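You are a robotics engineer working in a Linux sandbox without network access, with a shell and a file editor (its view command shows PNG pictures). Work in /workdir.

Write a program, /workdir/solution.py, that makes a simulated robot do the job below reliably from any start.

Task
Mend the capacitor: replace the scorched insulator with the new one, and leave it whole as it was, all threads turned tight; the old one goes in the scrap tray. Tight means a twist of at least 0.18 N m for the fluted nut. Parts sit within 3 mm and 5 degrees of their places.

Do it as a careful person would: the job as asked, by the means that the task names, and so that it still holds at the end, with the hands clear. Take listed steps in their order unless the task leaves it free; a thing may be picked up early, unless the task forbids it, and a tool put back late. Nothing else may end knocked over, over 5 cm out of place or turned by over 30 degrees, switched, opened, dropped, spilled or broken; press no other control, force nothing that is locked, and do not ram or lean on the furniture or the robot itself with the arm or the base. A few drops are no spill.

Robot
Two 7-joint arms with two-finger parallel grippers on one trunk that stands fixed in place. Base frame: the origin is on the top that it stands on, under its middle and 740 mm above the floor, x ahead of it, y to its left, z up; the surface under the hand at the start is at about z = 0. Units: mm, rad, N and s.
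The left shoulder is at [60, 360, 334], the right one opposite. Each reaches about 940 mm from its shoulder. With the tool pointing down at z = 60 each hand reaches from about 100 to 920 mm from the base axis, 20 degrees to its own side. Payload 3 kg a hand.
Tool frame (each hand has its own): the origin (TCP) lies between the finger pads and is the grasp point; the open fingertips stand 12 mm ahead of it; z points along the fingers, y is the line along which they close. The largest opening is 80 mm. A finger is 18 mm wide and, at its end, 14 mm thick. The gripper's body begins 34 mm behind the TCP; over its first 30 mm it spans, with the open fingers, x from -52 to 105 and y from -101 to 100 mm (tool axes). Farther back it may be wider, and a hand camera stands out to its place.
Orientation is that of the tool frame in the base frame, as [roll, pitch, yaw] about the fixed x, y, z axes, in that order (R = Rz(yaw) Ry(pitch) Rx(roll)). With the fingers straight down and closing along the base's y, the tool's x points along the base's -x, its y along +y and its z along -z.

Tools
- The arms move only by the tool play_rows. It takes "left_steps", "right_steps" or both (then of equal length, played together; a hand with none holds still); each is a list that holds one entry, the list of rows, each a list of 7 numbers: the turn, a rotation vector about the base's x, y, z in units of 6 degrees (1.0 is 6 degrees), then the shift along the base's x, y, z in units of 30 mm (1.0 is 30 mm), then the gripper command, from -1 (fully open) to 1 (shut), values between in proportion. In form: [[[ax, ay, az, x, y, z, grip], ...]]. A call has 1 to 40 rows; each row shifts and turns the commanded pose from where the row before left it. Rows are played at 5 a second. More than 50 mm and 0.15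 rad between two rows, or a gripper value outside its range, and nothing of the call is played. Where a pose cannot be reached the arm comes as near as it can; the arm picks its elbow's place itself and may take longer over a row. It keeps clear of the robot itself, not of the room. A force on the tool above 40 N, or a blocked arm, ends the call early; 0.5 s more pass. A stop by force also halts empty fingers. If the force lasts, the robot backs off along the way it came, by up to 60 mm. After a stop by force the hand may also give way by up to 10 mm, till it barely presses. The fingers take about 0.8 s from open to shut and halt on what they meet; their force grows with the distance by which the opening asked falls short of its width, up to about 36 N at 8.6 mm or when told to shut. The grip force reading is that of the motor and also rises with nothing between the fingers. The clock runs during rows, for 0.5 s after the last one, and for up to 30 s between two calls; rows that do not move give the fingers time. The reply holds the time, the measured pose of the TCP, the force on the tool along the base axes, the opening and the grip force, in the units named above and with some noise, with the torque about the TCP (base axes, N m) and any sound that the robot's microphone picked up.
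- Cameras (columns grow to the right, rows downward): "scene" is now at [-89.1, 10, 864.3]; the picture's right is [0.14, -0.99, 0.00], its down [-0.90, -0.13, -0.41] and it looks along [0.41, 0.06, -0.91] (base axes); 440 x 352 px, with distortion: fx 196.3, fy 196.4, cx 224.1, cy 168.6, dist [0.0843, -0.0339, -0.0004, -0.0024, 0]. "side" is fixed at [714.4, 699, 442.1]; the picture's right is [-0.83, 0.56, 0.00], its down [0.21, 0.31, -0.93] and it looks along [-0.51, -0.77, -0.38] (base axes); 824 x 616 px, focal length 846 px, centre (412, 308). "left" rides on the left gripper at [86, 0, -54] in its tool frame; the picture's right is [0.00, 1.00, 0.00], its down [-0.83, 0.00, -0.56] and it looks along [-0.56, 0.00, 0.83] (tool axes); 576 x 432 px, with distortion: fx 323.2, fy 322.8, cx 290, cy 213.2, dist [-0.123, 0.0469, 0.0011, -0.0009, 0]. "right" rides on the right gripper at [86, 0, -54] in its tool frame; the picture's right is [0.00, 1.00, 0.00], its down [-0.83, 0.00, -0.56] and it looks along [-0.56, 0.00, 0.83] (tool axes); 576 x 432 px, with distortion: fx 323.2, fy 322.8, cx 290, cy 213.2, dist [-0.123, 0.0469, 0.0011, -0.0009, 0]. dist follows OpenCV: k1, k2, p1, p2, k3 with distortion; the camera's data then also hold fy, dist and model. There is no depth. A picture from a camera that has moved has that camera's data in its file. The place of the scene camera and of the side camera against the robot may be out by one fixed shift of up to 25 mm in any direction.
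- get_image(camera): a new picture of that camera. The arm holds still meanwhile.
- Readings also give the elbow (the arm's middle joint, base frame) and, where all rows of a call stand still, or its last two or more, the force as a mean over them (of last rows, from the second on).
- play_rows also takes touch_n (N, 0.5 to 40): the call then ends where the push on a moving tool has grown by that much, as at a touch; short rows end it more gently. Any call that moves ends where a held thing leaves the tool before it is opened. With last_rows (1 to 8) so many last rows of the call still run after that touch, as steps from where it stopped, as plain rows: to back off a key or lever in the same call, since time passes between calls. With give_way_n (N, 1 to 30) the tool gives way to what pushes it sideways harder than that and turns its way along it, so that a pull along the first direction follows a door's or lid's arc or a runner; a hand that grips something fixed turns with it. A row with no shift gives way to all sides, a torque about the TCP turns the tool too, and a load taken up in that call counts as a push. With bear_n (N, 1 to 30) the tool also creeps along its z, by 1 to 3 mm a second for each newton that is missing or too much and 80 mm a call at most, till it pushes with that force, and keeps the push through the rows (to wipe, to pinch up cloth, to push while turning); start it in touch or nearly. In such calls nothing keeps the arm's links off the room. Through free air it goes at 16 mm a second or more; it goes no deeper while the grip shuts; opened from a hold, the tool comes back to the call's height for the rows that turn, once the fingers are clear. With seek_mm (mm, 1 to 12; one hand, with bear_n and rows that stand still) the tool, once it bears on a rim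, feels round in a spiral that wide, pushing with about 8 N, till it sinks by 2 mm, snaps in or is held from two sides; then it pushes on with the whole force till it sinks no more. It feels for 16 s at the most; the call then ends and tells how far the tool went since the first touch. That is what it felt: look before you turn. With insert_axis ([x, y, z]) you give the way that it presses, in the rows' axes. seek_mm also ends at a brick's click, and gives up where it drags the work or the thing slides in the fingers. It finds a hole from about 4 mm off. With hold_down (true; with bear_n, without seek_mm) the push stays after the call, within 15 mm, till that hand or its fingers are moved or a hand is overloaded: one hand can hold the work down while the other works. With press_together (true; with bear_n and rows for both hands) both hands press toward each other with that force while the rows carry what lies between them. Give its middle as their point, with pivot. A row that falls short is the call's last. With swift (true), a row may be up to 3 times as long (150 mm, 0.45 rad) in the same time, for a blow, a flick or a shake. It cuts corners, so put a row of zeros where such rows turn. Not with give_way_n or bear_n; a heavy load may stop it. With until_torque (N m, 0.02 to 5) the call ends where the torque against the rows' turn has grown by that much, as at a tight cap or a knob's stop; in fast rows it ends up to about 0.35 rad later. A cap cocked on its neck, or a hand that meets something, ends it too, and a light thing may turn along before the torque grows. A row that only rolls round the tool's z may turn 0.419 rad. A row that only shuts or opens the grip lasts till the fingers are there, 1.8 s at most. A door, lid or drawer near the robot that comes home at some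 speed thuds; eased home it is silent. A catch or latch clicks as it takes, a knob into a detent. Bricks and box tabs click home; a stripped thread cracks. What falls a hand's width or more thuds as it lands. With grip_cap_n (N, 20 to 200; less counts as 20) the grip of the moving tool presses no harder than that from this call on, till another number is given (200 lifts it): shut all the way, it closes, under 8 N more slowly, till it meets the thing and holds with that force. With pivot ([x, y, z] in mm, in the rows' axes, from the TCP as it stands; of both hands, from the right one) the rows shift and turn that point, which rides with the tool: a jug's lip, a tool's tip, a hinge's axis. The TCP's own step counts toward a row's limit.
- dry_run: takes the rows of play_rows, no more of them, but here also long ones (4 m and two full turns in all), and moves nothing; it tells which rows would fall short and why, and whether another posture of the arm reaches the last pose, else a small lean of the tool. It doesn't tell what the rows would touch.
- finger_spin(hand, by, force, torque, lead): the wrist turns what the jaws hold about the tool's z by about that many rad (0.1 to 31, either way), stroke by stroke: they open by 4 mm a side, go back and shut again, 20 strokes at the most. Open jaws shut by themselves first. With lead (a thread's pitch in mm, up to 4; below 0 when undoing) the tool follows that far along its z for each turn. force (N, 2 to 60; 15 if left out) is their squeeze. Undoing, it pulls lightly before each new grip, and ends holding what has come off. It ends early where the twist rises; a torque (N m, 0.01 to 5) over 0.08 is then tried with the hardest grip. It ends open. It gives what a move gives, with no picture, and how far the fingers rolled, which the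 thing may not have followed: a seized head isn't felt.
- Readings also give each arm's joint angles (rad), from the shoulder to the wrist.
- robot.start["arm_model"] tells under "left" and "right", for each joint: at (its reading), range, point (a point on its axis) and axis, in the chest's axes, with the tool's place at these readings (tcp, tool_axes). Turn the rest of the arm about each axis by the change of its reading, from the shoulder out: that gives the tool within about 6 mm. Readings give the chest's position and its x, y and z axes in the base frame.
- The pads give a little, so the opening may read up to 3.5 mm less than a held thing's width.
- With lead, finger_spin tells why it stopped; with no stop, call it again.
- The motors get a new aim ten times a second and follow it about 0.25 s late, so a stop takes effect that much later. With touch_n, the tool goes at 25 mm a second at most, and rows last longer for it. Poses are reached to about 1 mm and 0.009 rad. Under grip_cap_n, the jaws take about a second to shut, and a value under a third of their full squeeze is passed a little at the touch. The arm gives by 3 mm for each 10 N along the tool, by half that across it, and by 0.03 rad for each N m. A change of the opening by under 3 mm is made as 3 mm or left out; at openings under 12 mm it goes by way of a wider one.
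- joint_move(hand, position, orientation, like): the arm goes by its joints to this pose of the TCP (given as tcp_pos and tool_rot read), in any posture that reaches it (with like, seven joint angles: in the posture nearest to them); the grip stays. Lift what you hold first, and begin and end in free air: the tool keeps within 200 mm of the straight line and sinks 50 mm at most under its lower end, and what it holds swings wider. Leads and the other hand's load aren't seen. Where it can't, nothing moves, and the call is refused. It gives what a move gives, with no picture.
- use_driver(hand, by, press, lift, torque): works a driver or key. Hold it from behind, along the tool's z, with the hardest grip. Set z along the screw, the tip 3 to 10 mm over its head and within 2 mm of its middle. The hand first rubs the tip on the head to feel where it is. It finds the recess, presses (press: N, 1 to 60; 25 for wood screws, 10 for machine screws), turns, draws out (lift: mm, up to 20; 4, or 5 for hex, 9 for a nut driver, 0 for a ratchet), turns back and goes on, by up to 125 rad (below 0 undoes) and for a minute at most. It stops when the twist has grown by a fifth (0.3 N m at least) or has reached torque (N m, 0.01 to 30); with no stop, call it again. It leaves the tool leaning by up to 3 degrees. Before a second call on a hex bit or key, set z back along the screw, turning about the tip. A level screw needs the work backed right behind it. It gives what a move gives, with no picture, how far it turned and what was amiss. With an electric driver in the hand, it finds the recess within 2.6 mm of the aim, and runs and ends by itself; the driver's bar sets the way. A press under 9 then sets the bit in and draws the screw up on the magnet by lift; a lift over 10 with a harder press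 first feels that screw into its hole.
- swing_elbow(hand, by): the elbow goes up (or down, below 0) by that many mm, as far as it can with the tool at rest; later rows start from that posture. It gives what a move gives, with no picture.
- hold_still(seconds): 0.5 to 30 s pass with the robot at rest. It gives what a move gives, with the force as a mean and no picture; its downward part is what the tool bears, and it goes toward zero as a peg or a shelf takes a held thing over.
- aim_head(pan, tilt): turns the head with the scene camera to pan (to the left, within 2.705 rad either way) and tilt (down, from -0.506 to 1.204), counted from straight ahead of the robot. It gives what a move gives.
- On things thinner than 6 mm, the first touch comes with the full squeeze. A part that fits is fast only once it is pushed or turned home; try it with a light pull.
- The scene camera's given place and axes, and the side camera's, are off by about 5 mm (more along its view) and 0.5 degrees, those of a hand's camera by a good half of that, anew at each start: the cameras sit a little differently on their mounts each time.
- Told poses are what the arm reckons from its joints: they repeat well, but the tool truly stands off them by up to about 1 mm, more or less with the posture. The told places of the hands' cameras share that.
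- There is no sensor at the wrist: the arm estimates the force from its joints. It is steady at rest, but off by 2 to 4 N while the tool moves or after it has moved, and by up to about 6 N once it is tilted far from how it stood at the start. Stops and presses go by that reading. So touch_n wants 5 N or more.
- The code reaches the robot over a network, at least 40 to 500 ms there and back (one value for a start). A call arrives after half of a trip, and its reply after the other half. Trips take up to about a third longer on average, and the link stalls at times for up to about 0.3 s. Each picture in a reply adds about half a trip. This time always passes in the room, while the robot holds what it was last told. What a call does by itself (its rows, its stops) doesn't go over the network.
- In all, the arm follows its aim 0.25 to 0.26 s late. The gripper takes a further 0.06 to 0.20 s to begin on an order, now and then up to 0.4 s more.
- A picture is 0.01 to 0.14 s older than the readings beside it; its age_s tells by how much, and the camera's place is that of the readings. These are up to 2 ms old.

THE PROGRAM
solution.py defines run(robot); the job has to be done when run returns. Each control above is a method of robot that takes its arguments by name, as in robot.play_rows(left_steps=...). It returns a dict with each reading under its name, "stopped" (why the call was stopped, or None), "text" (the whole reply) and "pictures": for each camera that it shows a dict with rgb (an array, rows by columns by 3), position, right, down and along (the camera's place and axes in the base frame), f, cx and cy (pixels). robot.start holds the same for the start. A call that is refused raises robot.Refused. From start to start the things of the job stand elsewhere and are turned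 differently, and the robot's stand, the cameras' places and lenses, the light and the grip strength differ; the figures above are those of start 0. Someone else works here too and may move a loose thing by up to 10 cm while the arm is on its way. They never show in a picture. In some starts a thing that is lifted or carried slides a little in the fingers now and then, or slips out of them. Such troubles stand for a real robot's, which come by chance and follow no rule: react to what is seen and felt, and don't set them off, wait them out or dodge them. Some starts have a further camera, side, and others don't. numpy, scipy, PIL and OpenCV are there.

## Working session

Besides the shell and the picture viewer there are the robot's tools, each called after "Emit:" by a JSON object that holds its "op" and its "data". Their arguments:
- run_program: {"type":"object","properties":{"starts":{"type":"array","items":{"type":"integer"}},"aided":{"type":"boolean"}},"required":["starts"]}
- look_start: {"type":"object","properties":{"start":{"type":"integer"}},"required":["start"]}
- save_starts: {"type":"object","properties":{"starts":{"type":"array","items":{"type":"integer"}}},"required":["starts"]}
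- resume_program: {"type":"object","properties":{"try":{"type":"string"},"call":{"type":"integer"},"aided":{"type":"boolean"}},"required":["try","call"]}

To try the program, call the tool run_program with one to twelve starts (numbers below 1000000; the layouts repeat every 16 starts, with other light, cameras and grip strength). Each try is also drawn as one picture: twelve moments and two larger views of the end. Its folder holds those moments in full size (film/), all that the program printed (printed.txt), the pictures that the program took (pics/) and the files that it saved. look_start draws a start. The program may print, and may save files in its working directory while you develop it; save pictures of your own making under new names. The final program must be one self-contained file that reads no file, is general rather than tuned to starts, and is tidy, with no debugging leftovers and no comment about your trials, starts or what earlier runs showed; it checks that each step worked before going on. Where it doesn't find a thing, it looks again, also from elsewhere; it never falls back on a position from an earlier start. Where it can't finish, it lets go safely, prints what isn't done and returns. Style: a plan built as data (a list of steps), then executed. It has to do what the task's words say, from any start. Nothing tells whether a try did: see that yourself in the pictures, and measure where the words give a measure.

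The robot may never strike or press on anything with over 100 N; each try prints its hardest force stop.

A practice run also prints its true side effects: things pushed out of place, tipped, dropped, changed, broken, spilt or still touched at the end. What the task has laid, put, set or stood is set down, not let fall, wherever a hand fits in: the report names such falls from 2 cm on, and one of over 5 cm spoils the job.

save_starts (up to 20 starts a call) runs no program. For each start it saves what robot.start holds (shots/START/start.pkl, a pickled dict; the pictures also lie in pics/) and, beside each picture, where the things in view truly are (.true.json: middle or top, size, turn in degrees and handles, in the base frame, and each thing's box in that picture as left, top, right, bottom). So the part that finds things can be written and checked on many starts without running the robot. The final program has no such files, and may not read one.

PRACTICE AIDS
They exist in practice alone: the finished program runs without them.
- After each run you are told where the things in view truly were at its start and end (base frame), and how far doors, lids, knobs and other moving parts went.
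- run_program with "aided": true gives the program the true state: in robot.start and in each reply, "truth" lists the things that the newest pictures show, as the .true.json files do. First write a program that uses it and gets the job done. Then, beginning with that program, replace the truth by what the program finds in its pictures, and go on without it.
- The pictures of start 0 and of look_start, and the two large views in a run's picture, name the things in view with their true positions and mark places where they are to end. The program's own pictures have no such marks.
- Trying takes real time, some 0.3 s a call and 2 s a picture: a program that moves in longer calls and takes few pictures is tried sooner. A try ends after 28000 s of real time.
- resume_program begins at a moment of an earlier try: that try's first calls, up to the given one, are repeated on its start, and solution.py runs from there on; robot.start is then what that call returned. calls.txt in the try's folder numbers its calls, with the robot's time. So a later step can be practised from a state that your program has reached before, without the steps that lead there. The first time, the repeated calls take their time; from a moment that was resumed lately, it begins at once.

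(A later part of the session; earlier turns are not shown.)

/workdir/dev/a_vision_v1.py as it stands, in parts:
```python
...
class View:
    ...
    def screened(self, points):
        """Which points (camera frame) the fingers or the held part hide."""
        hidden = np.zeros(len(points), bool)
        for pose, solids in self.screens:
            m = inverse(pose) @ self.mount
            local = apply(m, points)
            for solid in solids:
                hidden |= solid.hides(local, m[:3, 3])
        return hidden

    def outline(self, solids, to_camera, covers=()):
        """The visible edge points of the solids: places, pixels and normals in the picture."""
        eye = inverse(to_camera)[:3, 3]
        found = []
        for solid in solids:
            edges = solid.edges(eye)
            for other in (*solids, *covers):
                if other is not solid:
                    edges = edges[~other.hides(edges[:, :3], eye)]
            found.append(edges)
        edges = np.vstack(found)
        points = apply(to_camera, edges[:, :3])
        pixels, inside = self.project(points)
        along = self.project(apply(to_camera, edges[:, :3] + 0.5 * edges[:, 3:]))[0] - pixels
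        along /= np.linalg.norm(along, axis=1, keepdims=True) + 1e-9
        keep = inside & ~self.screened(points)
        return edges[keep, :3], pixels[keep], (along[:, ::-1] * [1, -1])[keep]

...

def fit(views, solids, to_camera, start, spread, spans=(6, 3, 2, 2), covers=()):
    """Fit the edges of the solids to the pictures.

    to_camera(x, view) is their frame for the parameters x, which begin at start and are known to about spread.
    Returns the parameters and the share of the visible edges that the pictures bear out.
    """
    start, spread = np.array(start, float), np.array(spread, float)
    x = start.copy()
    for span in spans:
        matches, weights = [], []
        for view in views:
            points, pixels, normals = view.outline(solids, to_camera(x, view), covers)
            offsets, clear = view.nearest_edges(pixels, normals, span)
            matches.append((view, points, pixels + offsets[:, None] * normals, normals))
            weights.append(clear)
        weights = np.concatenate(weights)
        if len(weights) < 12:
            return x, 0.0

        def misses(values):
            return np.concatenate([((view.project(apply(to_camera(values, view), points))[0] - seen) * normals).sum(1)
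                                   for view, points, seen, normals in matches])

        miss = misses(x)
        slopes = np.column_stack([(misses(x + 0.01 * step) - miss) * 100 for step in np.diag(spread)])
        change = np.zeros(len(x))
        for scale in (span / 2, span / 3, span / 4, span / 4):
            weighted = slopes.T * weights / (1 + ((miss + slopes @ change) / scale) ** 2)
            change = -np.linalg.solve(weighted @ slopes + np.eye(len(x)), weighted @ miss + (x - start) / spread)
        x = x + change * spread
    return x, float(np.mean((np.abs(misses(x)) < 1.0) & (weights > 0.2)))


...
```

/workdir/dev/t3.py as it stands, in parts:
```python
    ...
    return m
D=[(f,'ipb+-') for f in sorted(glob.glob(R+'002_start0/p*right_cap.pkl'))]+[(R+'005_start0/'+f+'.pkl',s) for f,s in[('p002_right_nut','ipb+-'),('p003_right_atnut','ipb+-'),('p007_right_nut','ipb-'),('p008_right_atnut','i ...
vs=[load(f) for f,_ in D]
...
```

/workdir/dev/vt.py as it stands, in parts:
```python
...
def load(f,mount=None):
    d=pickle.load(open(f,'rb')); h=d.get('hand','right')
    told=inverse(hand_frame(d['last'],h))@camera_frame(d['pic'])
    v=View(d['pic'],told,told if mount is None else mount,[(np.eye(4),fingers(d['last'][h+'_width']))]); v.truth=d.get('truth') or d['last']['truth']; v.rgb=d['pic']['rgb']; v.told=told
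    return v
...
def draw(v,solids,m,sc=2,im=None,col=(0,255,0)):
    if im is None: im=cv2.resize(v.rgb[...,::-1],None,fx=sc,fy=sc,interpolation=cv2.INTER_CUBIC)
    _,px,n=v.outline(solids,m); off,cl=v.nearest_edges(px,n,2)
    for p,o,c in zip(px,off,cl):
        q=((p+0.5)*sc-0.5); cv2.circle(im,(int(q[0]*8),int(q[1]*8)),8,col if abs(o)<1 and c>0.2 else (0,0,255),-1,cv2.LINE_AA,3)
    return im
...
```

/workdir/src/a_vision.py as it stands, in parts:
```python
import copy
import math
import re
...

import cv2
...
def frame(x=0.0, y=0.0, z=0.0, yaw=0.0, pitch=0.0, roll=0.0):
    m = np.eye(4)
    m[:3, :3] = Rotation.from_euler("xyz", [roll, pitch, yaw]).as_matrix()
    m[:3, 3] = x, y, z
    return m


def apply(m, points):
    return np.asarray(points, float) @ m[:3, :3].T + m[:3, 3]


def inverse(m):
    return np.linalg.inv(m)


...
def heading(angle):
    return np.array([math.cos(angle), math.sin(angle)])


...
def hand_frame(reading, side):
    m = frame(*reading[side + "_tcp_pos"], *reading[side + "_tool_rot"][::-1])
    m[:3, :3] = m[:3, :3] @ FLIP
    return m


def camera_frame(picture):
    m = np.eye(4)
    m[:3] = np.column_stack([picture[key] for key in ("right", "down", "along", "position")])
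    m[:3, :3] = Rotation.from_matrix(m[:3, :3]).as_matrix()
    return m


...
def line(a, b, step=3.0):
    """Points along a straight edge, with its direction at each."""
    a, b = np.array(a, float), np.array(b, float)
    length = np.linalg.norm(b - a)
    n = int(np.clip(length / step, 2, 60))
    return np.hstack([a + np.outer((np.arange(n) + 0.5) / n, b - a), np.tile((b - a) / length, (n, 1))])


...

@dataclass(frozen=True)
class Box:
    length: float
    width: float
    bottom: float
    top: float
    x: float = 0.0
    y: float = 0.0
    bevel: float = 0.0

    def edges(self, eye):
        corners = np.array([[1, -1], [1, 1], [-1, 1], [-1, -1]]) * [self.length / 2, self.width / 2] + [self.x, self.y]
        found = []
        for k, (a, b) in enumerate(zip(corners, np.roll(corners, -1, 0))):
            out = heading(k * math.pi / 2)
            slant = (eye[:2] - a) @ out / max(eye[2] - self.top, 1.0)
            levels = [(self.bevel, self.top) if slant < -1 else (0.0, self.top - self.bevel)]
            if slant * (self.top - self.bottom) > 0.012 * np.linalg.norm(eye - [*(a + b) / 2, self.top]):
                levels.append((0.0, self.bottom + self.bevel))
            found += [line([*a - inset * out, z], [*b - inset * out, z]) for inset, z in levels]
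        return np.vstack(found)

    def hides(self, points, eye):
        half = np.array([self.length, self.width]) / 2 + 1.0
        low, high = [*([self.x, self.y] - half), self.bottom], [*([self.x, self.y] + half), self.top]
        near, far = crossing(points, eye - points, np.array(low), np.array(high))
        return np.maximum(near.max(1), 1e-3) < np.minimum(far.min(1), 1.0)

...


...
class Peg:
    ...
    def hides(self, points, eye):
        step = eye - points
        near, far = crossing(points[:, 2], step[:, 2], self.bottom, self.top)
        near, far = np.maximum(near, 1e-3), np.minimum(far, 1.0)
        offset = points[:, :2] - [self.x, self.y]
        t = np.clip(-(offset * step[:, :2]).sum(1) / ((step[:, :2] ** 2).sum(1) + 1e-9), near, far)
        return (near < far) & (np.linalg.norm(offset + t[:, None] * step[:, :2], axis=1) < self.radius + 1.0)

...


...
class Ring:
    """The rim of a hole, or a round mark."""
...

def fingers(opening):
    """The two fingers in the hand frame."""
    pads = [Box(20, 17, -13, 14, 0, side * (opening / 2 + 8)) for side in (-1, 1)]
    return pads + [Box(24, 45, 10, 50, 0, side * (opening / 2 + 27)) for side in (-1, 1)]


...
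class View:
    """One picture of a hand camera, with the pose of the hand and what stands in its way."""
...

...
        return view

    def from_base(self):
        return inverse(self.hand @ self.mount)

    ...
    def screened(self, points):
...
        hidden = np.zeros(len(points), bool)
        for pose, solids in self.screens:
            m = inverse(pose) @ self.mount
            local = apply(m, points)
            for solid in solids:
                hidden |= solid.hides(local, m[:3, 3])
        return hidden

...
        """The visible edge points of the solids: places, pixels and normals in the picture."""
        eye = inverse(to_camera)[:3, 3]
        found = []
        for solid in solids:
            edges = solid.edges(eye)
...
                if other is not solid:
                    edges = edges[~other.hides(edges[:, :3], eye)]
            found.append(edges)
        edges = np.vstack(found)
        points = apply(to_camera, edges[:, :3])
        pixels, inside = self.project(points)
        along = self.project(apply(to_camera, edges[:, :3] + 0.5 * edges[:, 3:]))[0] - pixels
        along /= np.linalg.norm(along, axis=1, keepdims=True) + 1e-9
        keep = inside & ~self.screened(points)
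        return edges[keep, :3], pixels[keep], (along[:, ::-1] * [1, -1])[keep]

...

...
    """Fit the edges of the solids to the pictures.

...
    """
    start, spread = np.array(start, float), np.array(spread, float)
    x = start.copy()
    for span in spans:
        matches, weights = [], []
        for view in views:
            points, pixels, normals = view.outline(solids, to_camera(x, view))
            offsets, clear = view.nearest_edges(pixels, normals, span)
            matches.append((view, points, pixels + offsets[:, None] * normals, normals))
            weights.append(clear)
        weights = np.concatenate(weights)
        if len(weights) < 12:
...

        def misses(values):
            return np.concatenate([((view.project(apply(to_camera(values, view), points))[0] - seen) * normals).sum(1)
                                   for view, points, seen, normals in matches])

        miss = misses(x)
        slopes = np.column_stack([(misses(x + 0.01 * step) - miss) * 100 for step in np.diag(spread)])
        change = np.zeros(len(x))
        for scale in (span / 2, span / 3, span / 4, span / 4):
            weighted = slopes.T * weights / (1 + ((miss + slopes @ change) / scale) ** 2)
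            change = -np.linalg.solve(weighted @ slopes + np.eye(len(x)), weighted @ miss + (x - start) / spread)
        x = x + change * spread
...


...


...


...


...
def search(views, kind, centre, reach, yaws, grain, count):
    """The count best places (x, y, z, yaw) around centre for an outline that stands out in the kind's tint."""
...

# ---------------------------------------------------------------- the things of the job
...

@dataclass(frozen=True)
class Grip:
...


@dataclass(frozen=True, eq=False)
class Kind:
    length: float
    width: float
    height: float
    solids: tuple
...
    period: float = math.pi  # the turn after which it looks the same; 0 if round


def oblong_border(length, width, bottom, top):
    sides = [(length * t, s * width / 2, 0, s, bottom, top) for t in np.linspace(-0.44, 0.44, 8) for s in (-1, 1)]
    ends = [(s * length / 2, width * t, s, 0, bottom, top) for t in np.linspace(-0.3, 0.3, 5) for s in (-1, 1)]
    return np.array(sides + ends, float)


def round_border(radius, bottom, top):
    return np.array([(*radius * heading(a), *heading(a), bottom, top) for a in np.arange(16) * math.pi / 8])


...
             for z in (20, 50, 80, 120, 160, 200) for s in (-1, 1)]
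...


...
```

```bash
cd /workdir; df -h . | tail -1; ls runs/007_start0/pics | head -8; cp src/a_vision.py dev/a_vision_v1.py
python3 - <<'E'
s=open('/workdir/src/a_vision.py').read()

s=s.replace('''import math
import re
from dataclasses import dataclass
''','''import copy
import math
import re
from dataclasses import dataclass, replace
''')

# solids: height above a spot, and a sheet that hides
s=s.replace('''        return np.maximum(near.max(1), 1e-3) < np.minimum(far.min(1), 1.0)
''','''        return np.maximum(near.max(1), 1e-3) < np.minimum(far.min(1), 1.0)

    def heights(self, xy, margin):
        inside = (np.abs(xy - [self.x, self.y]) < np.array([self.length, self.width]) / 2 + margin).all(-1)
        return np.where(inside, self.top, -np.inf)
''')
s=s.replace('''axis=1) < self.radius + 1.0)
''','''axis=1) < self.radius + 1.0)

    def heights(self, xy, margin):
        return np.where(np.linalg.norm(xy - [self.x, self.y], axis=-1) < self.radius + margin, self.top, -np.inf)
''')
a=s.index('@dataclass(frozen=True)\nclass Wire'); b=s.index('def fingers')
s=s[:a]+'''@dataclass(frozen=True)
class Easel:
    """A sheet that leans back from y = foot, on a stand that reaches as far behind the origin."""
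    length: float
    foot: float
    slope: float
    top: float

    def edges(self, eye):
        x, back = self.length / 2, self.foot + (self.top - 4) / self.slope
        corners = [(-x, self.foot, 4), (x, self.foot, 4), (x, back, self.top), (-x, back, self.top)]
        return np.vstack([line(a, b) for a, b in zip(corners, corners[1:] + corners[:1])])

    def hides(self, points, eye):
        start, end = (self.slope * (p[..., 1] - self.foot) - p[..., 2] for p in (points, eye))
        met = points + (start / (start - end + 1e-9))[:, None] * (eye - points)
        return (start * end < 0) & (np.abs(met[:, 0]) < self.length / 2 + 5) & (met[:, 2] < self.top)

    def heights(self, xy, margin):
        inside = (np.abs(xy) < np.array([self.length / 2, -self.foot]) + margin + 5).all(-1)
        return np.where(inside, np.clip(self.slope * (xy[..., 1] + margin + 5 - self.foot), 10, self.top), -np.inf)


def bodies(solids):
    return [solid for solid in solids if not isinstance(solid, Ring)]


'''+s[b:]

s=s.replace('''    def from_base(self):
''','''    def screened_by(self, screens):
        """The same view with other screens: pairs of a frame (in the hand frame) and solids."""
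        view = copy.copy(self)
        view.screens = screens
        return view

    def from_base(self):
''')
s=s.replace('''        """Which points (camera frame) the fingers or the held part hide."""''','''        """Which points (camera frame) the screens hide."""''')
s=s.replace('''    def outline(self, solids, to_camera, covers=()):''','''    def outline(self, solids, to_camera):''')
s=s.replace('''            for other in (*solids, *covers):''','''            for other in solids:''')
s=s.replace('''def fit(views, solids, to_camera, start, spread, spans=(6, 3, 2, 2), covers=()):''','''def fit(views, solids, to_camera, start, spread, spans=(6, 3, 2, 2)):''')
s=s.replace('''view.outline(solids, to_camera(x, view), covers)''','''view.outline(solids, to_camera(x, view))''')
s=s.replace('''    to_camera(x, view) is their frame for the parameters x, which begin at start and are known to about spread.
    Returns the parameters and the share of the visible edges that the pictures bear out.
''','''    to_camera(x, view) is their frame for the parameters x, which begin at start and are known to about spread;
    the first two are level shifts. Returns the support, from 0 to 1, and the parameters. The support is the share
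    of the visible edges that the pictures bear out, with lengthwise and crosswise edges counting alike.
''')
s=s.replace('''            return x, 0.0
''','''            return 0.0, x
''')
s=s.replace('''    return x, float(np.mean((np.abs(misses(x)) < 1.0) & (weights > 0.2)))
''','''    shifts = slopes[:, :2] / (np.linalg.norm(slopes[:, :2], axis=1, keepdims=True) + 1e-9)
    borne = shifts[(np.abs(misses(x)) < 1.0) & (weights > 0.2)]
    return math.sqrt(max(np.linalg.det(borne.T @ borne), 0) / np.linalg.det(shifts.T @ shifts + np.eye(2))), x


def best_fits(views, solids, to_camera, starts, spread):
    """The fits from the most promising of the starts, the best first."""
    if len(starts) > 5:
        starts = sorted(starts, key=lambda start: -fit(views, solids, to_camera, start, spread, (6,))[0])[:5]
    return sorted((fit(views, solids, to_camera, start, spread) for start in starts), key=lambda found: -found[0])


def on_table(x, view):
    return view.from_base() @ frame(*x)


def in_hand(x, view):
    return inverse(view.mount) @ frame(*x)
''')

a=s.index('# ---------------------------------------------------------------- the things of the job')
s=s[:a]+'''# ---------------------------------------------------------------- the things of the job
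# Each has its origin under its middle and x along its length. A pose is (x, y, z, yaw).

@dataclass(frozen=True)
class Grip:
    width: float        # between the shut jaws
    height: float       # of the TCP over the thing's underside
    opening: float      # of the jaws on the way there
    play: float = 0.0   # how far from the middle the jaws may take it; 0 if they take it by a round part


@dataclass(frozen=True, eq=False)
class Kind:
    length: float
    width: float
    height: float
    solids: tuple
    border: np.ndarray       # outline points: x, y, outward normal, height if that side is seen, height if not
    tint: tuple              # weights of log red, green, blue under which that outline stands out by about 1
    grip: Grip = None
    grain: float = 6.0       # step of the search for it
    period: float = math.pi  # the turn after which it looks the same; 0 if round


def oblong_border(length, width, bottom, top):
    sides = [(length * t, s * width / 2, 0, s, bottom, top) for t in np.linspace(-0.44, 0.44, 8) for s in (-1, 1)]
    ends = [(s * length / 2, width * t, s, 0, bottom, top) for t in np.linspace(-0.3, 0.3, 5) for s in (-1, 1)]
    return np.array(sides + ends, float)


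def round_border(radius, bottom, top):
    return np.array([(*radius * heading(a), *heading(a), bottom, top) for a in np.arange(16) * math.pi / 8])


def easel_border(easel):
    foot = [(x, easel.foot, 0, -1, 4, 4) for x in np.linspace(-0.45, 0.45, 12) * easel.length]
    sides = [(s * easel.length / 2, easel.foot + z / easel.slope, s, 0, z + 4, z + 4)
             for z in (20, 50, 80, 120, 160, 200) for s in (-1, 1)]
    return np.array(foot + sides, float)


def holes(radius, top):
    return tuple(Ring(radius, top, x) for x in STUDS)


STUDS = (-50.0, 50.0)
STUD_TOP = 92.0
THREAD_LENGTH = 7.0
PITCH = 1.25
REST_HEIGHT = 22.0
TRAY_FLOOR = 4.0
EASEL = Easel(420, -96, 1.73, 264)

CHASSIS = Kind(220, 110, STUD_TOP,
               (Box(220, 110, 0, 14, bevel=2), Box(140, 40, 42, 48, bevel=0.5),
                *(Ring(3.3, 16.5, x, y) for x in (-95, 95) for y in (-40, 40)),
                *(Peg(4, 48, STUD_TOP, x, bevel=1.2) for x in STUDS)),
               oblong_border(220, 110, 2, 12), (-2.5, 0, 2.5), Grip(14, 85, 30))
NEW_INSULATOR = Kind(176, 54, 5, (Box(176, 54, 0, 5), *holes(5, 5)), oblong_border(176, 54, 5, 5), (1, 1, 1),
                     Grip(54, 11.7, 78, 60))
OLD_INSULATOR = replace(NEW_INSULATOR, tint=(1, 2.5, -2))
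TERMINAL_PLATE = Kind(140, 40, 38, (Box(140, 40, 0, 6, bevel=0.5), Peg(7, 6, 38, bevel=1), *holes(5, 6)),
                      round_border(7, 8, 37), (1, 1, -2), Grip(40, 12.7, 62, 40), grain=4)
BRIDGE = Kind(132, 28, 10, (Box(132, 28, 0, 10, bevel=0.3), Ring(8, 10), *holes(5, 10)),
              oblong_border(132, 28, 0, 10), (2.5, -1, -2), Grip(28, 13.2, 48, 45))
NUT = Kind(26, 26, 14, (Peg(12.5, 0, 14, bevel=0.8), Ring(4.2, 14)), round_border(12.5, 0, 14),
           (-0.7, -0.7, -0.7), Grip(25, 13.5, 38), grain=4, period=0)
TRAY = Kind(240, 110, 35, (Box(240, 110, 0, 35, bevel=1),), oblong_border(240, 110, 0, 35), (1.4, -0.7, -0.7))
LEAFLET = Kind(420, 193, 265, (EASEL,), easel_border(EASEL), (1.6, 1, 0.4), grain=9, period=2 * math.pi)


def spot(views, kind, solids, last, reach, levels, doubt=1.0):
    """Candidates (support, pose) for a thing on one of the levels within reach of its last pose, the best first."""
    is_round = np.ptp(np.hypot(*kind.border[:, :2].T)) < 1
    notch = 1.6 * kind.grain / kind.length
    turns = np.arange(-kind.period / 2, kind.period / 2, notch) if kind.period else np.zeros(1)
    starts = [last]
    for level in levels:
        for rough in search(views, kind, [*last[:2], level], reach, last[3] + (np.zeros(1) if is_round else turns),
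                            kind.grain, 3):
            nearby = np.zeros(1) if is_round else notch * np.linspace(-1, 1, 7)
            for start in search(views, kind, rough[:3], 1.7 * kind.grain, rough[3] + nearby, kind.grain / 2.5, 1):
                starts += [start + [0, 0, 0, turn] for turn in (turns[::2] if is_round else [0])]
    return best_fits(views, solids, on_table, starts, [kind.grain, kind.grain, doubt, notch if kind.period else 1e-6])
'''
open('/workdir/src/a_vision.py','w').write(s)
E
cat > dev/t6.py <<'E'
from vt import *
import time
R='/workdir/runs/'
corr=frame(-5.28,0.27,7.32,-0.0053,-0.0017,0.0009)
def L(f):
    v=load(glob.glob(R+f+'*')[0]); v.mount=corr@v.told; return v
tiles=[]
def crop(im,v,m):
    return cv2.resize(im,(576,432),interpolation=cv2.INTER_AREA)
for f,kind,name,z in[('007_start0/p005',NEW_INSULATOR,'new insulator',-11),('007_start0/p007',NEW_INSULATOR,'new insulator',-11),('007_start0/p012',TERMINAL_PLATE,'terminal plate',-13),('007_start0/p013',TERMINAL_PLATE,'terminal plate',-13),('007_start0/p014',TERMINAL_PLATE,'terminal plate',-13),('007_start0/p019',BRIDGE,'clamp bridge',-16),('007_start0/p021',BRIDGE,'clamp bridge',-16),('007_start0/p024',NUT,'fluted nut',-15),('007_start0/p025',NUT,'fluted nut',-15),('007_start0/p029',NUT,'fluted nut',-15),('007_start0/p030',NUT,'fluted nut',-15),('005_start0/p034',OLD_INSULATOR,'scorched insulator',-11),('005_start0/p036',OLD_INSULATOR,'scorched insulator',-11)]:
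    v=L(f); t=time.time()
    F=best_fits([v],kind.solids,in_hand,[[dx,0,z,0,0,0] for dx in(0,-4,4,12)],[3,0.7,2,0.02 if kind.period else 1e-6,0.04,0.01])
    print(f,name,'%.2fs'%(time.time()-t),[round(a,2) for a,_ in F],np.round(F[0][1],3), [np.round(apply(inverse(v.hand),t['centre']),1) for t in v.truth if t['name']==name and t['centre'][2]>60])
    tiles.append(crop(draw(v,kind.solids,in_hand(F[0][1],v)),v,0))
for f,kind,name,z in[('007_start0/p003',NEW_INSULATOR,'new insulator',22),('007_start0/p004',NEW_INSULATOR,'new insulator',22),('007_start0/p010',TERMINAL_PLATE,'terminal plate',0),('007_start0/p011',TERMINAL_PLATE,'terminal plate',0),('005_start0/p028',TERMINAL_PLATE,'terminal plate',0),('007_start0/p017',BRIDGE,'clamp bridge',0),('007_start0/p018',BRIDGE,'clamp bridge',0),('005_start0/p006',NUT,'fluted nut',0),('005_start0/p011',NUT,'fluted nut',0),('005_start0/p037',OLD_INSULATOR,'scorched insulator',4),('005_start0/p038',OLD_INSULATOR,'scorched insulator',4),('005_start0/p038',TRAY,'scrap tray',0),('005_start0/p036',TRAY,'scrap tray',0)]:
    v=L(f); t=time.time()
    F=spot([v],kind,kind.solids,np.array([*v.hand[:2,3]+[25,-30],z,0.4]),130,[z])
    print(f,name,'%.2fs'%(time.time()-t),[(round(a,2),np.round(p,1).tolist()) for a,p in F[:2]],round(F[-1][0],2),[(t['centre'],t['yaw']) for t in v.truth if t['name']==name and t['centre'][2]<60])
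    tiles.append(crop(draw(v,kind.solids,on_table(F[0][1],v)),v,0))
sel=[tiles[i] for i in(1,2,4,6,7,8,12,15,17,20,22,24)]
cv2.imwrite('/workdir/pics/o.png',np.vstack([np.hstack(sel[i:i+3]) for i in range(0,12,3)]))
E
sed -i 's/def draw(v,solids,m,covers=(),/def draw(v,solids,m,/; s/v.outline(solids,m,covers)/v.outline(solids,m)/' dev/vt.py
cd dev && python3 t6.py
```

```text
/dev/vda        252G  1.7G   80G   3% /
251_right.json
251_right.png
253_right.json
253_right.png
257_right.json
257_right.png
259_right.json
259_right.png
007_start0/p005 new insulator 0.04s [0.97, 0.88, 0.4, 0.28] [-1.0820e+00 -1.2950e+00 -1.1212e+01 -5.0000e-03 -7.0000e-03 -0.0000e+00] [array([-0.7, -0.5, -8.7])]
007_start0/p007 new insulator 0.03s [0.96, 0.94, 0.44, 0.3] [-1.2300e+00 -4.6200e-01 -1.0778e+01 -3.0000e-03 -6.0000e-03  1.0000e-03] [array([-0.6, -0. , -8.4])]
007_start0/p012 terminal plate 0.04s [0.79, 0.62, 0.35, 0.29] [ 6.6700e-01 -1.1730e+00 -1.2939e+01 -1.0000e-02 -6.0000e-03  5.0000e-03] [array([0.2, 0.2, 5.1])]
007_start0/p013 terminal plate 0.04s [0.81, 0.61, 0.33, 0.27] [-3.9500e-01 -5.9200e-01 -1.2836e+01 -8.0000e-03  1.0000e-03 -0.0000e+00] [array([0.7, 0.2, 6.1])]
007_start0/p014 terminal plate 0.04s [0.8, 0.64, 0.58, 0.21] [-9.5700e-01 -3.7500e-01 -1.2704e+01 -8.0000e-03 -1.0000e-03 -0.0000e+00] [array([-0.2,  0.5,  5.8])]
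007_start0/p019 clamp bridge 0.03s [0.9, 0.65, 0.42, 0.22] [ 1.3060e+00 -8.6700e-01 -1.5894e+01 -2.0000e-03 -2.0000e-03  2.0000e-03] [array([  0.8,   0.1, -11.5])]
007_start0/p021 clamp bridge 0.03s [0.95, 0.62, 0.52, 0.31] [-4.2800e-01 -3.2400e-01 -1.5793e+01 -3.0000e-03 -5.0000e-03  2.0000e-03] [array([  0.7,   0.5, -11.3])]
007_start0/p024 fluted nut 0.02s [0.73, 0.45, 0.25, 0.21] [ 2.3500e-01 -1.3240e+00 -1.4812e+01  0.0000e+00 -2.0000e-02  4.0000e-03] [array([ 0.2, -0.5, -8.9])]
007_start0/p025 fluted nut 0.02s [0.73, 0.72, 0.26, 0.1] [-7.20e-02  6.51e-01 -1.55e+01 -0.00e+00 -2.00e-02 -1.00e-03] [array([-0.5, -0.2, -8.2])]
007_start0/p029 fluted nut 0.02s [0.66, 0.26, 0.2, 0.11] [ 2.0000e-01 -1.3940e+00 -1.5096e+01  0.0000e+00 -1.9000e-02  1.0000e-03] [array([ 0.2, -0.4, -8.5]), array([347.1, 336.1, -64.7])]
007_start0/p030 fluted nut 0.02s [0.75, 0.72, 0.1, 0.06] [ 8.5900e-01  9.0000e-01 -1.5893e+01 -0.0000e+00 -2.4000e-02 -3.0000e-03] [array([-0.5,  0.1, -8.1]), array([ 26.2,  97. , -35.4])]
005_start0/p034 scorched insulator 0.03s [0.83, 0.46, 0.33, 0.2] [-1.156e+00 -9.810e-01 -1.098e+01 -7.000e-03 -3.000e-03  1.000e-03] [array([ 0.2, -0.5, -9.2])]
005_start0/p036 scorched insulator 0.03s [0.51, 0.51, 0.32, 0.22] [-2.9450e+00 -4.4500e-01 -1.2228e+01 -8.0000e-03  1.1000e-02  1.0000e-03] [array([  1.1,  -0.4, -13. ])]
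007_start0/p003 new insulator 0.14s [(0.96, [203.3, -71.2, 22.5, 1.7]), (0.48, [348.7, -128.4, 21.8, 1.6])] 0.07 [([202.0, -71.0, 25.0], -80.0)]
007_start0/p004 new insulator 0.14s [(0.98, [203.6, -71.8, 22.6, 1.7]), (0.37, [347.3, -116.6, 22.1, 1.7])] 0.04 [([202.0, -71.0, 25.0], -80.0)]
007_start0/p010 terminal plate 0.30s [(0.91, [520.7, -380.8, 0.3, -0.0]), (0.91, [520.7, -380.8, 0.3, -0.0])] 0.35 [([519.0, -380.0, 19.0], 180.0)]
007_start0/p011 terminal plate 0.43s [(0.94, [520.3, -380.8, 0.5, -0.0]), (0.94, [520.3, -380.8, 0.5, -0.0])] 0.35 [([519.0, -380.0, 19.0], 180.0)]
005_start0/p028 terminal plate 0.45s [(0.94, [520.3, -381.2, 0.6, -0.0]), (0.94, [520.3, -381.2, 0.6, -0.0])] 0.39 [([519.0, -380.0, 19.0], 180.0)]
007_start0/p017 clamp bridge 0.19s [(0.97, [522.2, -259.9, -0.4, -0.0]), (0.32, [449.0, -259.8, -0.6, -0.0])] 0.11 [([521.0, -260.0, 5.0], -180.0)]
007_start0/p018 clamp bridge 0.19s [(0.99, [521.9, -260.1, 0.1, -0.0]), (0.31, [448.6, -260.1, -0.2, -0.0])] 0.1 [([521.0, -260.0, 5.0], -180.0)]
005_start0/p006 fluted nut 0.06s [(0.74, [420.7, -300.2, 0.3, 0.4]), (0.46, [398.9, -226.8, 0.1, 0.4])] 0.0 [([420.0, -300.0, 7.0], -140.0)]
005_start0/p011 fluted nut 0.06s [(0.82, [420.9, -300.3, 0.9, 0.4]), (0.77, [421.1, -361.6, 0.2, 0.4])] 0.0 [([420.0, -361.0, 7.0], -131.0), ([420.0, -300.0, 7.0], -140.0)]
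005_start0/p037 scorched insulator 0.15s [(0.99, [357.8, -117.1, 4.5, 1.6]), (0.43, [358.1, -133.1, 4.0, 1.6])] 0.11 [([357.0, -117.0, 7.0], -89.0)]
005_start0/p038 scorched insulator 0.15s [(0.99, [357.8, -116.8, 4.5, 1.6]), (0.44, [358.0, -133.0, 3.8, 1.6])] 0.2 [([357.0, -117.0, 7.0], -89.0)]
005_start0/p038 scrap tray 0.34s [(0.92, [360.3, -118.9, 0.7, 1.6]), (0.83, [359.9, -152.2, 0.7, 1.6])] 0.18 [([360.0, -118.0, 18.0], -90.0)]
005_start0/p036 scrap tray 0.26s [(0.66, [421.5, -256.8, -0.0, -0.0]), (0.54, [289.5, -256.0, 0.0, -0.0])] 0.0 [([357.0, -118.0, 18.0], -91.0)]
```

View /workdir/pics/o.png

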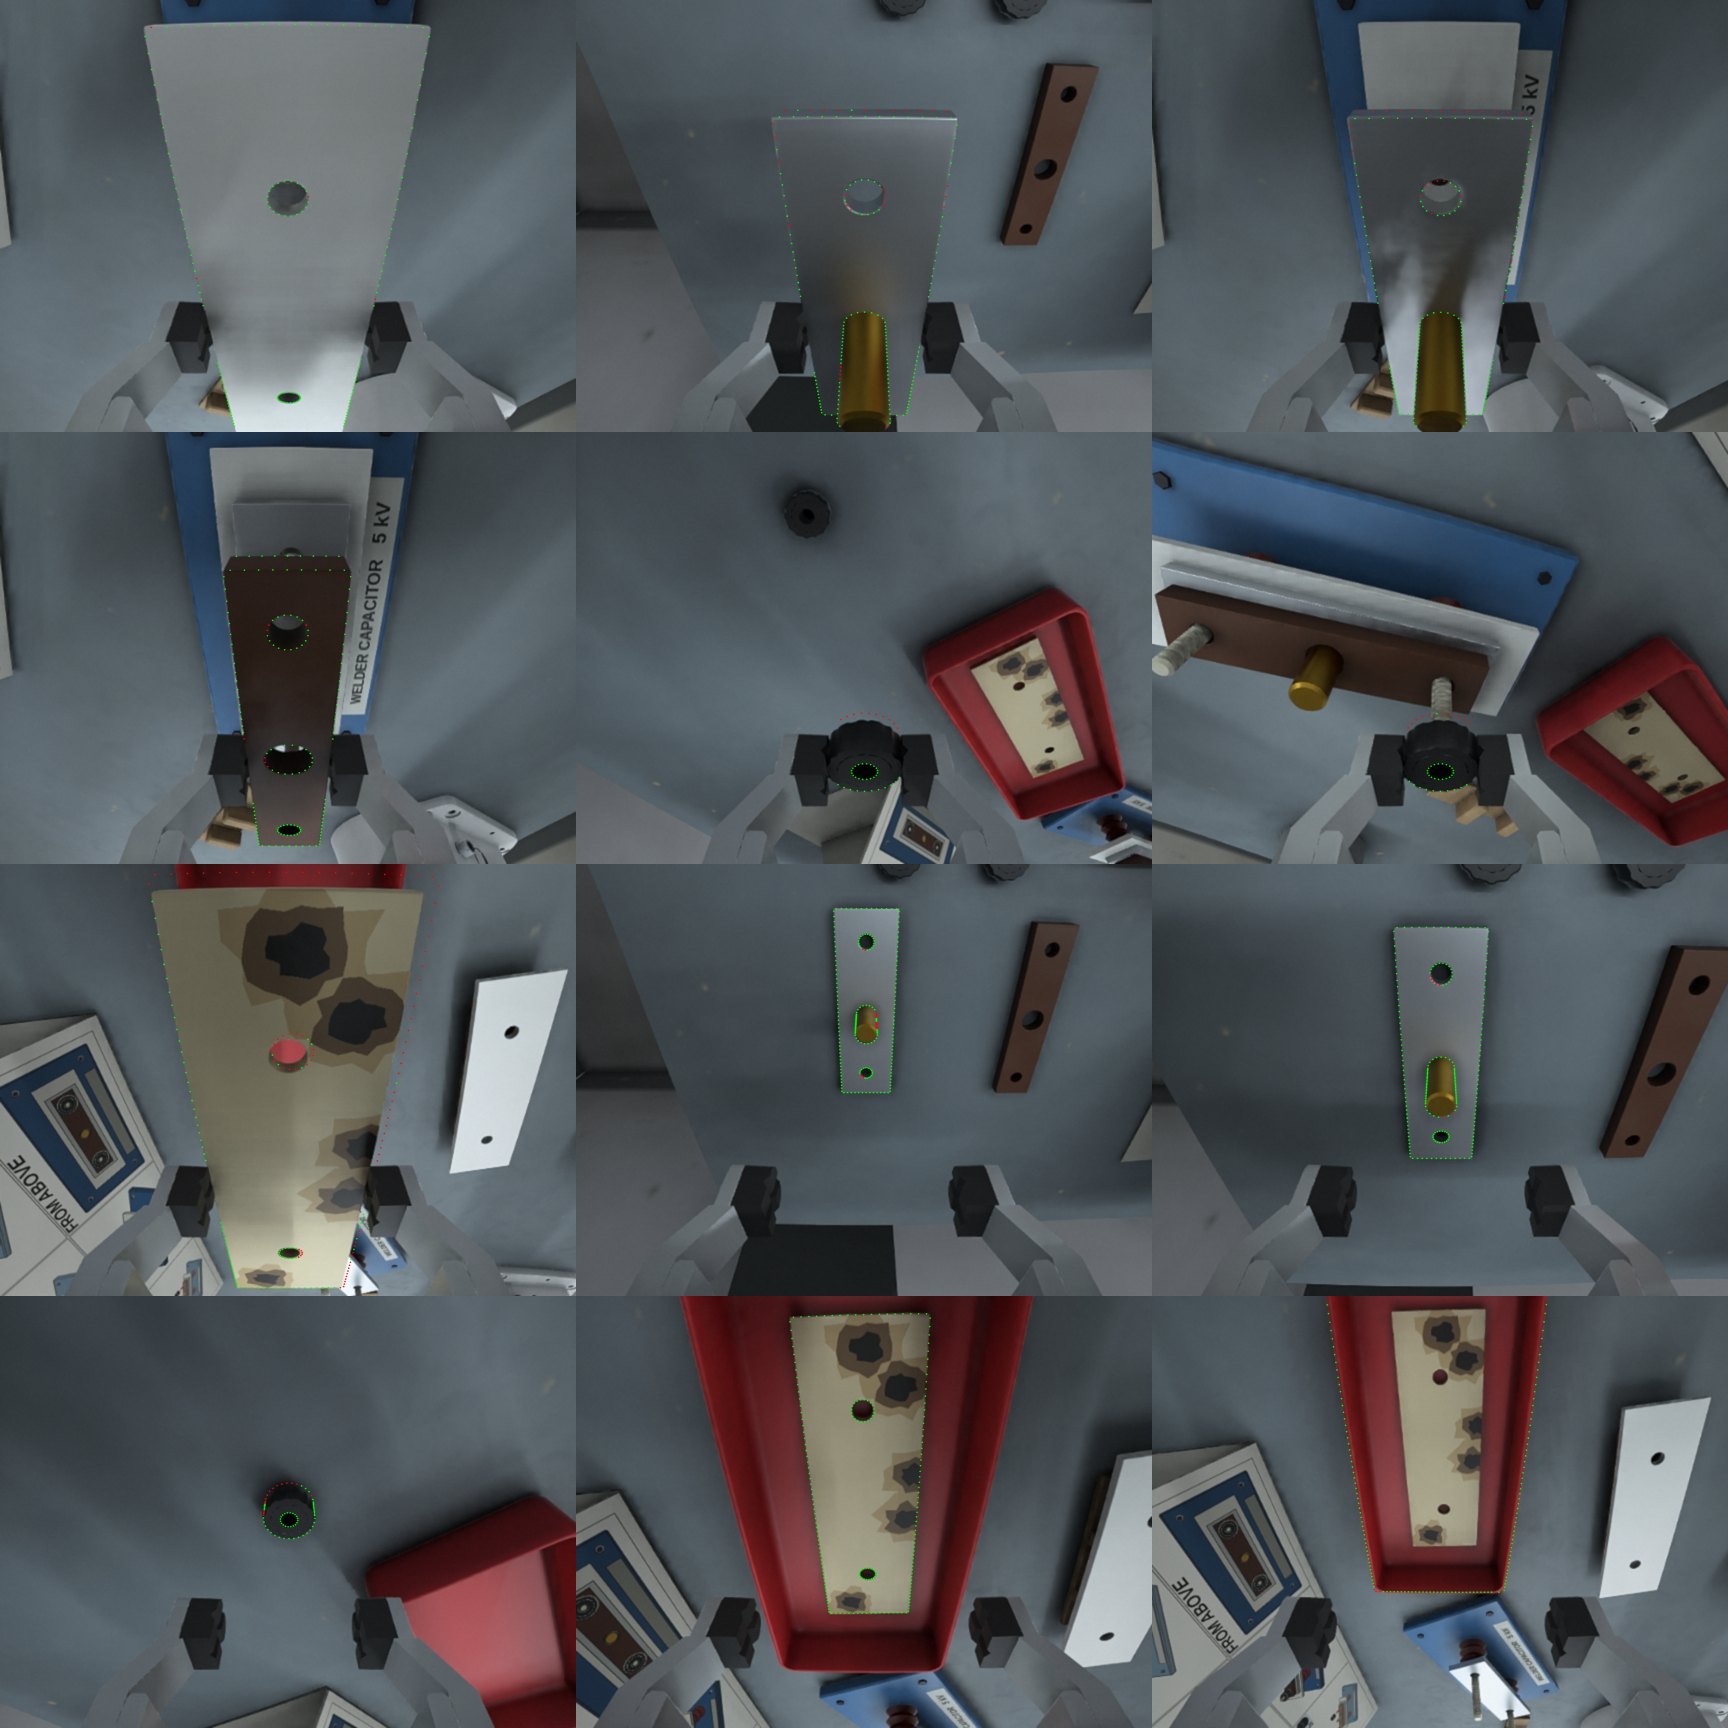

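```bash
cd /workdir; python3 - <<'E'
import pickle,cv2,numpy as np,glob
def c(f,x,y,w=110):
    im=pickle.load(open(glob.glob('runs/'+f+'*')[0],'rb'))['pic']['rgb'][y-w//2:y+w//2,x-w//2:x+w//2,::-1].astype(float)
    im=(255*(im/255)**0.55).astype(np.uint8)
    return cv2.resize(im,(520,520),interpolation=cv2.INTER_CUBIC)
T=[c('007_start0/p024',290,325),c('007_start0/p026',290,325),c('007_start0/p027',290,325),c('005_start0/p006',290,215,80),c('005_start0/p003',290,325),c('007_start0/p028',290,215,90)]
cv2.imwrite('pics/o.png',np.vstack([np.hstack(T[:3]),np.hstack(T[3:])]))
E
```

```text
(no output)
```

View /workdir/pics/o.png

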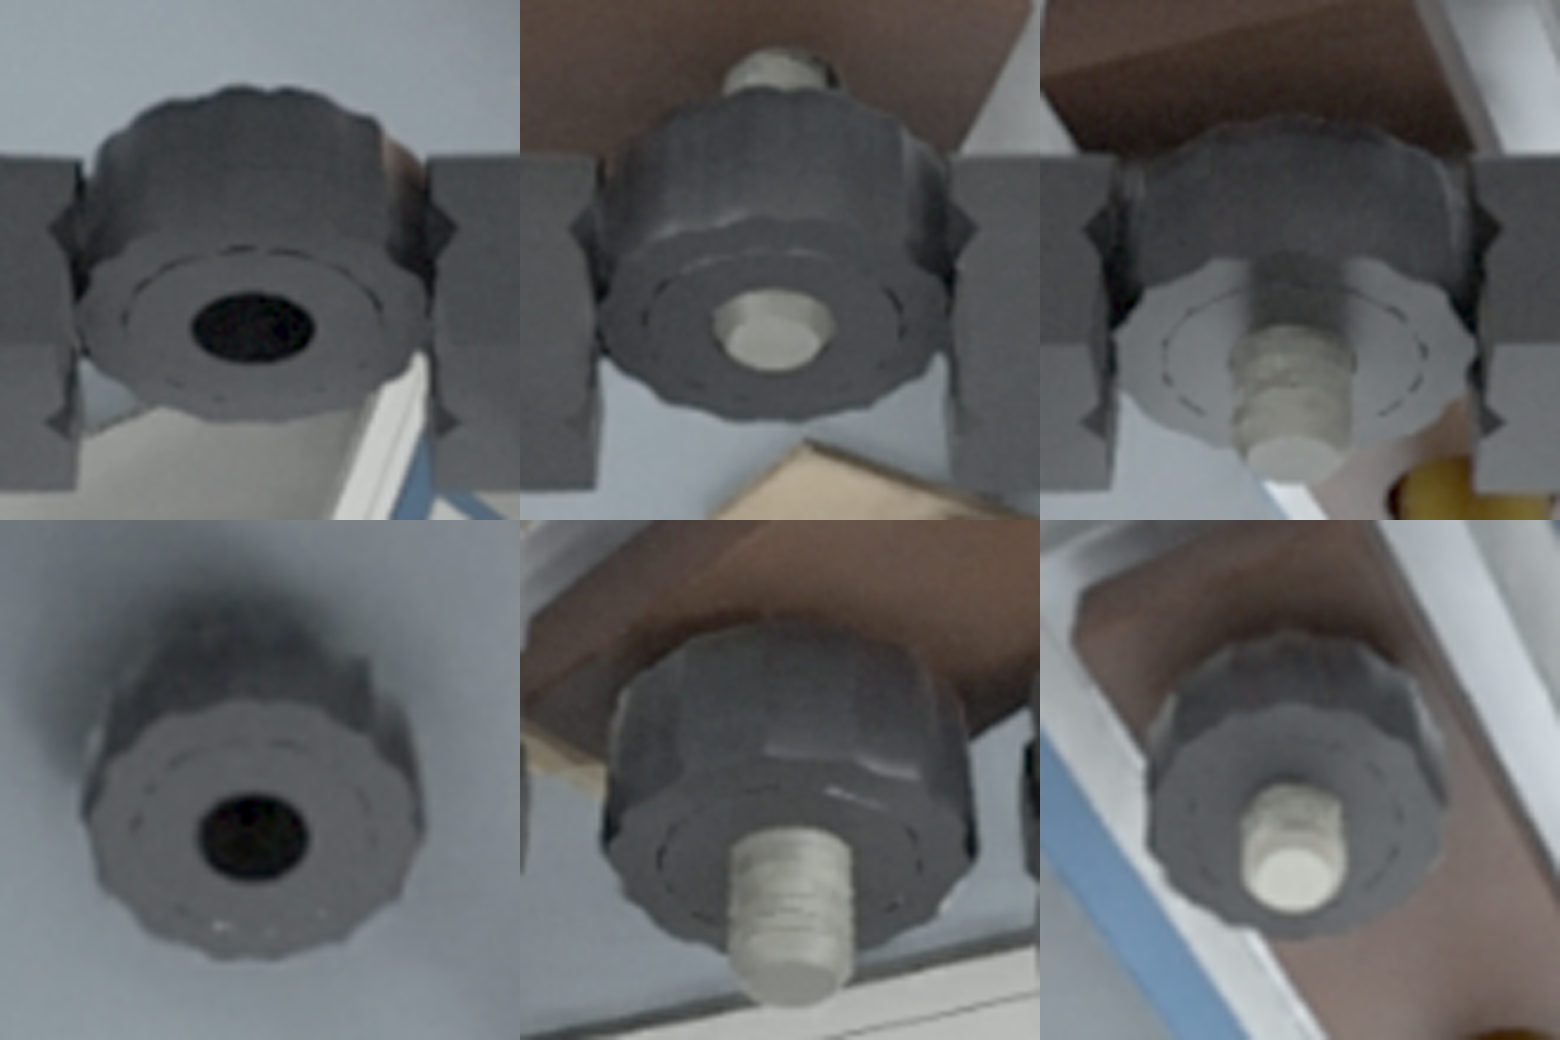

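```bash
cd /workdir/dev; cat > t7.py <<'E'
from vt import *
import time
R='/workdir/runs/'
st=pickle.load(open('/workdir/shots/0/start.pkl','rb')); told=inverse(hand_frame(st,'right'))@camera_frame(st['pictures']['right'])
def L(f,mount):
    d=pickle.load(open(glob.glob(R+f+'*')[0],'rb'))
    v=View(d['pic'],told,mount,[(np.eye(4),fingers(d['last']['right_width']))]); v.truth=d['truth']; v.rgb=d['pic']['rgb']; return v
def raised(k,x,z): return [replace(s,x=s.x+x,bottom=s.bottom+z,top=s.top+z) for s in bodies(k.solids)]
full=[*CHASSIS.solids,*raised(OLD_INSULATOR,0,48),*raised(TERMINAL_PLATE,0,53),*raised(BRIDGE,0,59),*raised(NUT,50,69),*raised(NUT,-50,69)]
m0=frame(-5.28,0.27,7.32,-0.0053,-0.0017,0.0009)@told
vs=[L(f[len(R):],m0) for f in sorted(glob.glob(R+'002_start0/p*right_cap.pkl'))]
s,x=fit(vs,full,lambda x,v:inverse(v.hand@frame(*x[4:])@m0)@frame(*x[:4]),[302.8,158,0,-1.07,0,0,0,0,0,0],[3,3,.01,.03,3,3,3,.006,.006,.006],(6,4,3,2,2))
print(len(vs),s,np.round(x,4)); mount=frame(*x[4:])@m0
pickle.dump((told,mount),open('mount0.pkl','wb'))
np.set_printoptions(suppress=True)
hand=[L(f,mount) for f in('007_start0/p024','007_start0/p025','007_start0/p029','007_start0/p030')]
tab=[(L(f,mount),p) for f,p in(('005_start0/p006',(420.7,-300.2)),('005_start0/p011',(421,-361.5)))]
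for rad in(12.0,12.3,12.6):
  for bot in(0,2,3,4):
    for hr in(4.2,4.5):
        so=(Peg(rad,bot,14,bevel=0.3),Ring(hr,14))
        F=[best_fits([v],so,in_hand,[[0,0,z,0,0,0] for z in(-14,-15.5)],[3,.7,1,1e-6,.01,.01])[0] for v in hand]
        G=[fit([v],so,on_table,[*p,0,0],[3,3,.5,1e-6]) for v,p in tab]
        print(rad,bot,hr,np.round([f[0] for f in F+G],2),np.round([f[1][[0,2]] for f in F],1).tolist(),np.round([g[1][2] for g in G],1))
E
python3 t7.py
```

```text
Traceback (most recent call last):
  File "/workdir/dev/t7.py", line 11, in <module>
    vs=[L(f[len(R):],m0) for f in sorted(glob.glob(R+'002_start0/p*right_cap.pkl'))]
        ~^^^^^^^^^^^^^^^
  File "/workdir/dev/t7.py", line 7, in L
    v=View(d['pic'],told,mount,[(np.eye(4),fingers(d['last']['right_width']))]); v.truth=d['truth']; v.rgb=d['pic']['rgb']; return v
                                                                                         ~^^^^^^^^^
KeyError: 'truth'
```

```bash
cd /workdir/dev; sed -i "s/v.truth=d\['truth'\]/v.truth=d.get('truth')/" t7.py; python3 t7.py
```

```text
5 0.8213578363576448 [ 3.03045e+02  1.57835e+02  0.00000e+00 -1.07640e+00  1.83100e-01
  1.68900e-01 -4.10100e-01 -9.00000e-04  1.90000e-03 -8.00000e-04]
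12.0 0 4.2 [0.71 0.74 0.72 0.74 0.66 0.71] [[0.4, -15.3], [0.5, -15.3], [0.5, -15.4], [0.7, -15.5]] [0.1 0.2]
12.0 0 4.5 [0.53 0.66 0.65 0.74 0.62 0.65] [[1.2, -15.7], [1.6, -16.0], [1.5, -15.9], [1.6, -16.0]] [0.1 0.1]
12.0 2 4.2 [0.84 0.85 0.83 0.83 0.74 0.76] [[2.0, -16.2], [2.0, -16.2], [1.7, -16.1], [1.7, -16.1]] [-0.   0.1]
12.0 2 4.5 [0.84 0.88 0.79 0.86 0.66 0.7 ] [[2.2, -16.3], [2.3, -16.4], [2.0, -16.3], [2.1, -16.3]] [-0. -0.]
12.0 3 4.2 [0.89 0.89 0.89 0.87 0.76 0.81] [[0.0, -15.0], [0.0, -15.1], [-0.7, -14.6], [-0.1, -15.0]] [0.  0.1]
12.0 3 4.5 [0.7  0.89 0.68 0.7  0.65 0.68] [[0.3, -15.2], [0.3, -15.3], [0.1, -15.1], [0.2, -15.2]] [0.1 0. ]
12.0 4 4.2 [0.85 0.85 0.88 0.85 0.73 0.79] [[-2.2, -13.7], [-2.1, -13.7], [-2.5, -13.5], [-2.5, -13.6]] [0.  0.1]
12.0 4 4.5 [0.43 0.52 0.43 0.49 0.64 0.67] [[-1.3, -14.4], [-1.3, -14.4], [-2.4, -13.7], [-1.8, -14.1]] [0.1 0.1]
12.3 0 4.2 [0.71 0.74 0.71 0.71 0.73 0.75] [[-0.5, -14.7], [-0.8, -14.6], [0.8, -15.7], [0.9, -15.7]] [0. 0.]
12.3 0 4.5 [0.51 0.74 0.71 0.74 0.66 0.71] [[1.5, -16.1], [1.8, -16.3], [1.6, -16.2], [2.1, -16.5]] [-0.  0.]
12.3 2 4.2 [0.81 0.81 0.82 0.82 0.73 0.75] [[2.6, -16.7], [2.7, -16.8], [2.5, -16.7], [2.5, -16.7]] [-0. -0.]
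12.3 2 4.5 [0.84 0.86 0.85 0.83 0.64 0.72] [[3.2, -17.0], [3.3, -17.2], [3.1, -17.1], [3.2, -17.2]] [-0.1 -0. ]
12.3 3 4.2 [0.89 0.89 0.89 0.89 0.76 0.77] [[0.9, -15.7], [0.9, -15.7], [0.9, -15.7], [0.9, -15.7]] [-0.1  0. ]
12.3 3 4.5 [0.89 0.89 0.81 0.89 0.71 0.77] [[1.2, -15.9], [1.3, -16.0], [1.2, -16.0], [1.3, -16.1]] [-0.1 -0. ]
12.3 4 4.2 [0.84 0.85 0.85 0.83 0.76 0.79] [[-1.5, -14.2], [-0.6, -14.7], [-1.6, -14.1], [-1.6, -14.2]] [0.  0.1]
12.3 4 4.5 [0.48 0.57 0.59 0.59 0.71 0.76] [[-1.2, -14.4], [-1.2, -14.5], [-1.4, -14.4], [-1.4, -14.4]] [-0.   0.1]
12.6 0 4.2 [0.7  0.69 0.7  0.7  0.73 0.79] [[0.9, -15.7], [0.7, -15.6], [1.0, -15.9], [0.6, -15.6]] [-0.  -0.1]
12.6 0 4.5 [0.72 0.74 0.7  0.68 0.7  0.7 ] [[1.6, -16.3], [1.9, -16.4], [1.7, -16.4], [1.0, -16.0]] [-0.  -0.1]
12.6 2 4.2 [0.77 0.77 0.77 0.77 0.69 0.73] [[3.1, -17.1], [3.3, -17.2], [3.2, -17.2], [3.2, -17.2]] [-0.1 -0.2]
12.6 2 4.5 [0.84 0.84 0.85 0.83 0.59 0.66] [[4.1, -17.7], [4.1, -17.8], [4.0, -17.7], [4.0, -17.8]] [-0.1 -0.2]
12.6 3 4.2 [0.85 0.85 0.85 0.85 0.71 0.76] [[1.8, -16.3], [1.8, -16.3], [1.6, -16.2], [1.6, -16.2]] [-0.1 -0.2]
12.6 3 4.5 [0.89 0.89 0.89 0.89 0.63 0.69] [[2.1, -16.5], [2.2, -16.6], [2.0, -16.6], [2.0, -16.6]] [-0.1 -0.2]
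12.6 4 4.2 [0.84 0.82 0.82 0.82 0.75 0.79] [[-0.0, -15.1], [0.0, -15.2], [-0.2, -15.1], [-0.2, -15.1]] [-0.1 -0.2]
12.6 4 4.5 [0.56 0.64 0.58 0.57 0.65 0.72] [[0.3, -15.5], [0.3, -15.6], [0.1, -15.5], [0.1, -15.5]] [-0.2 -0.2]
```

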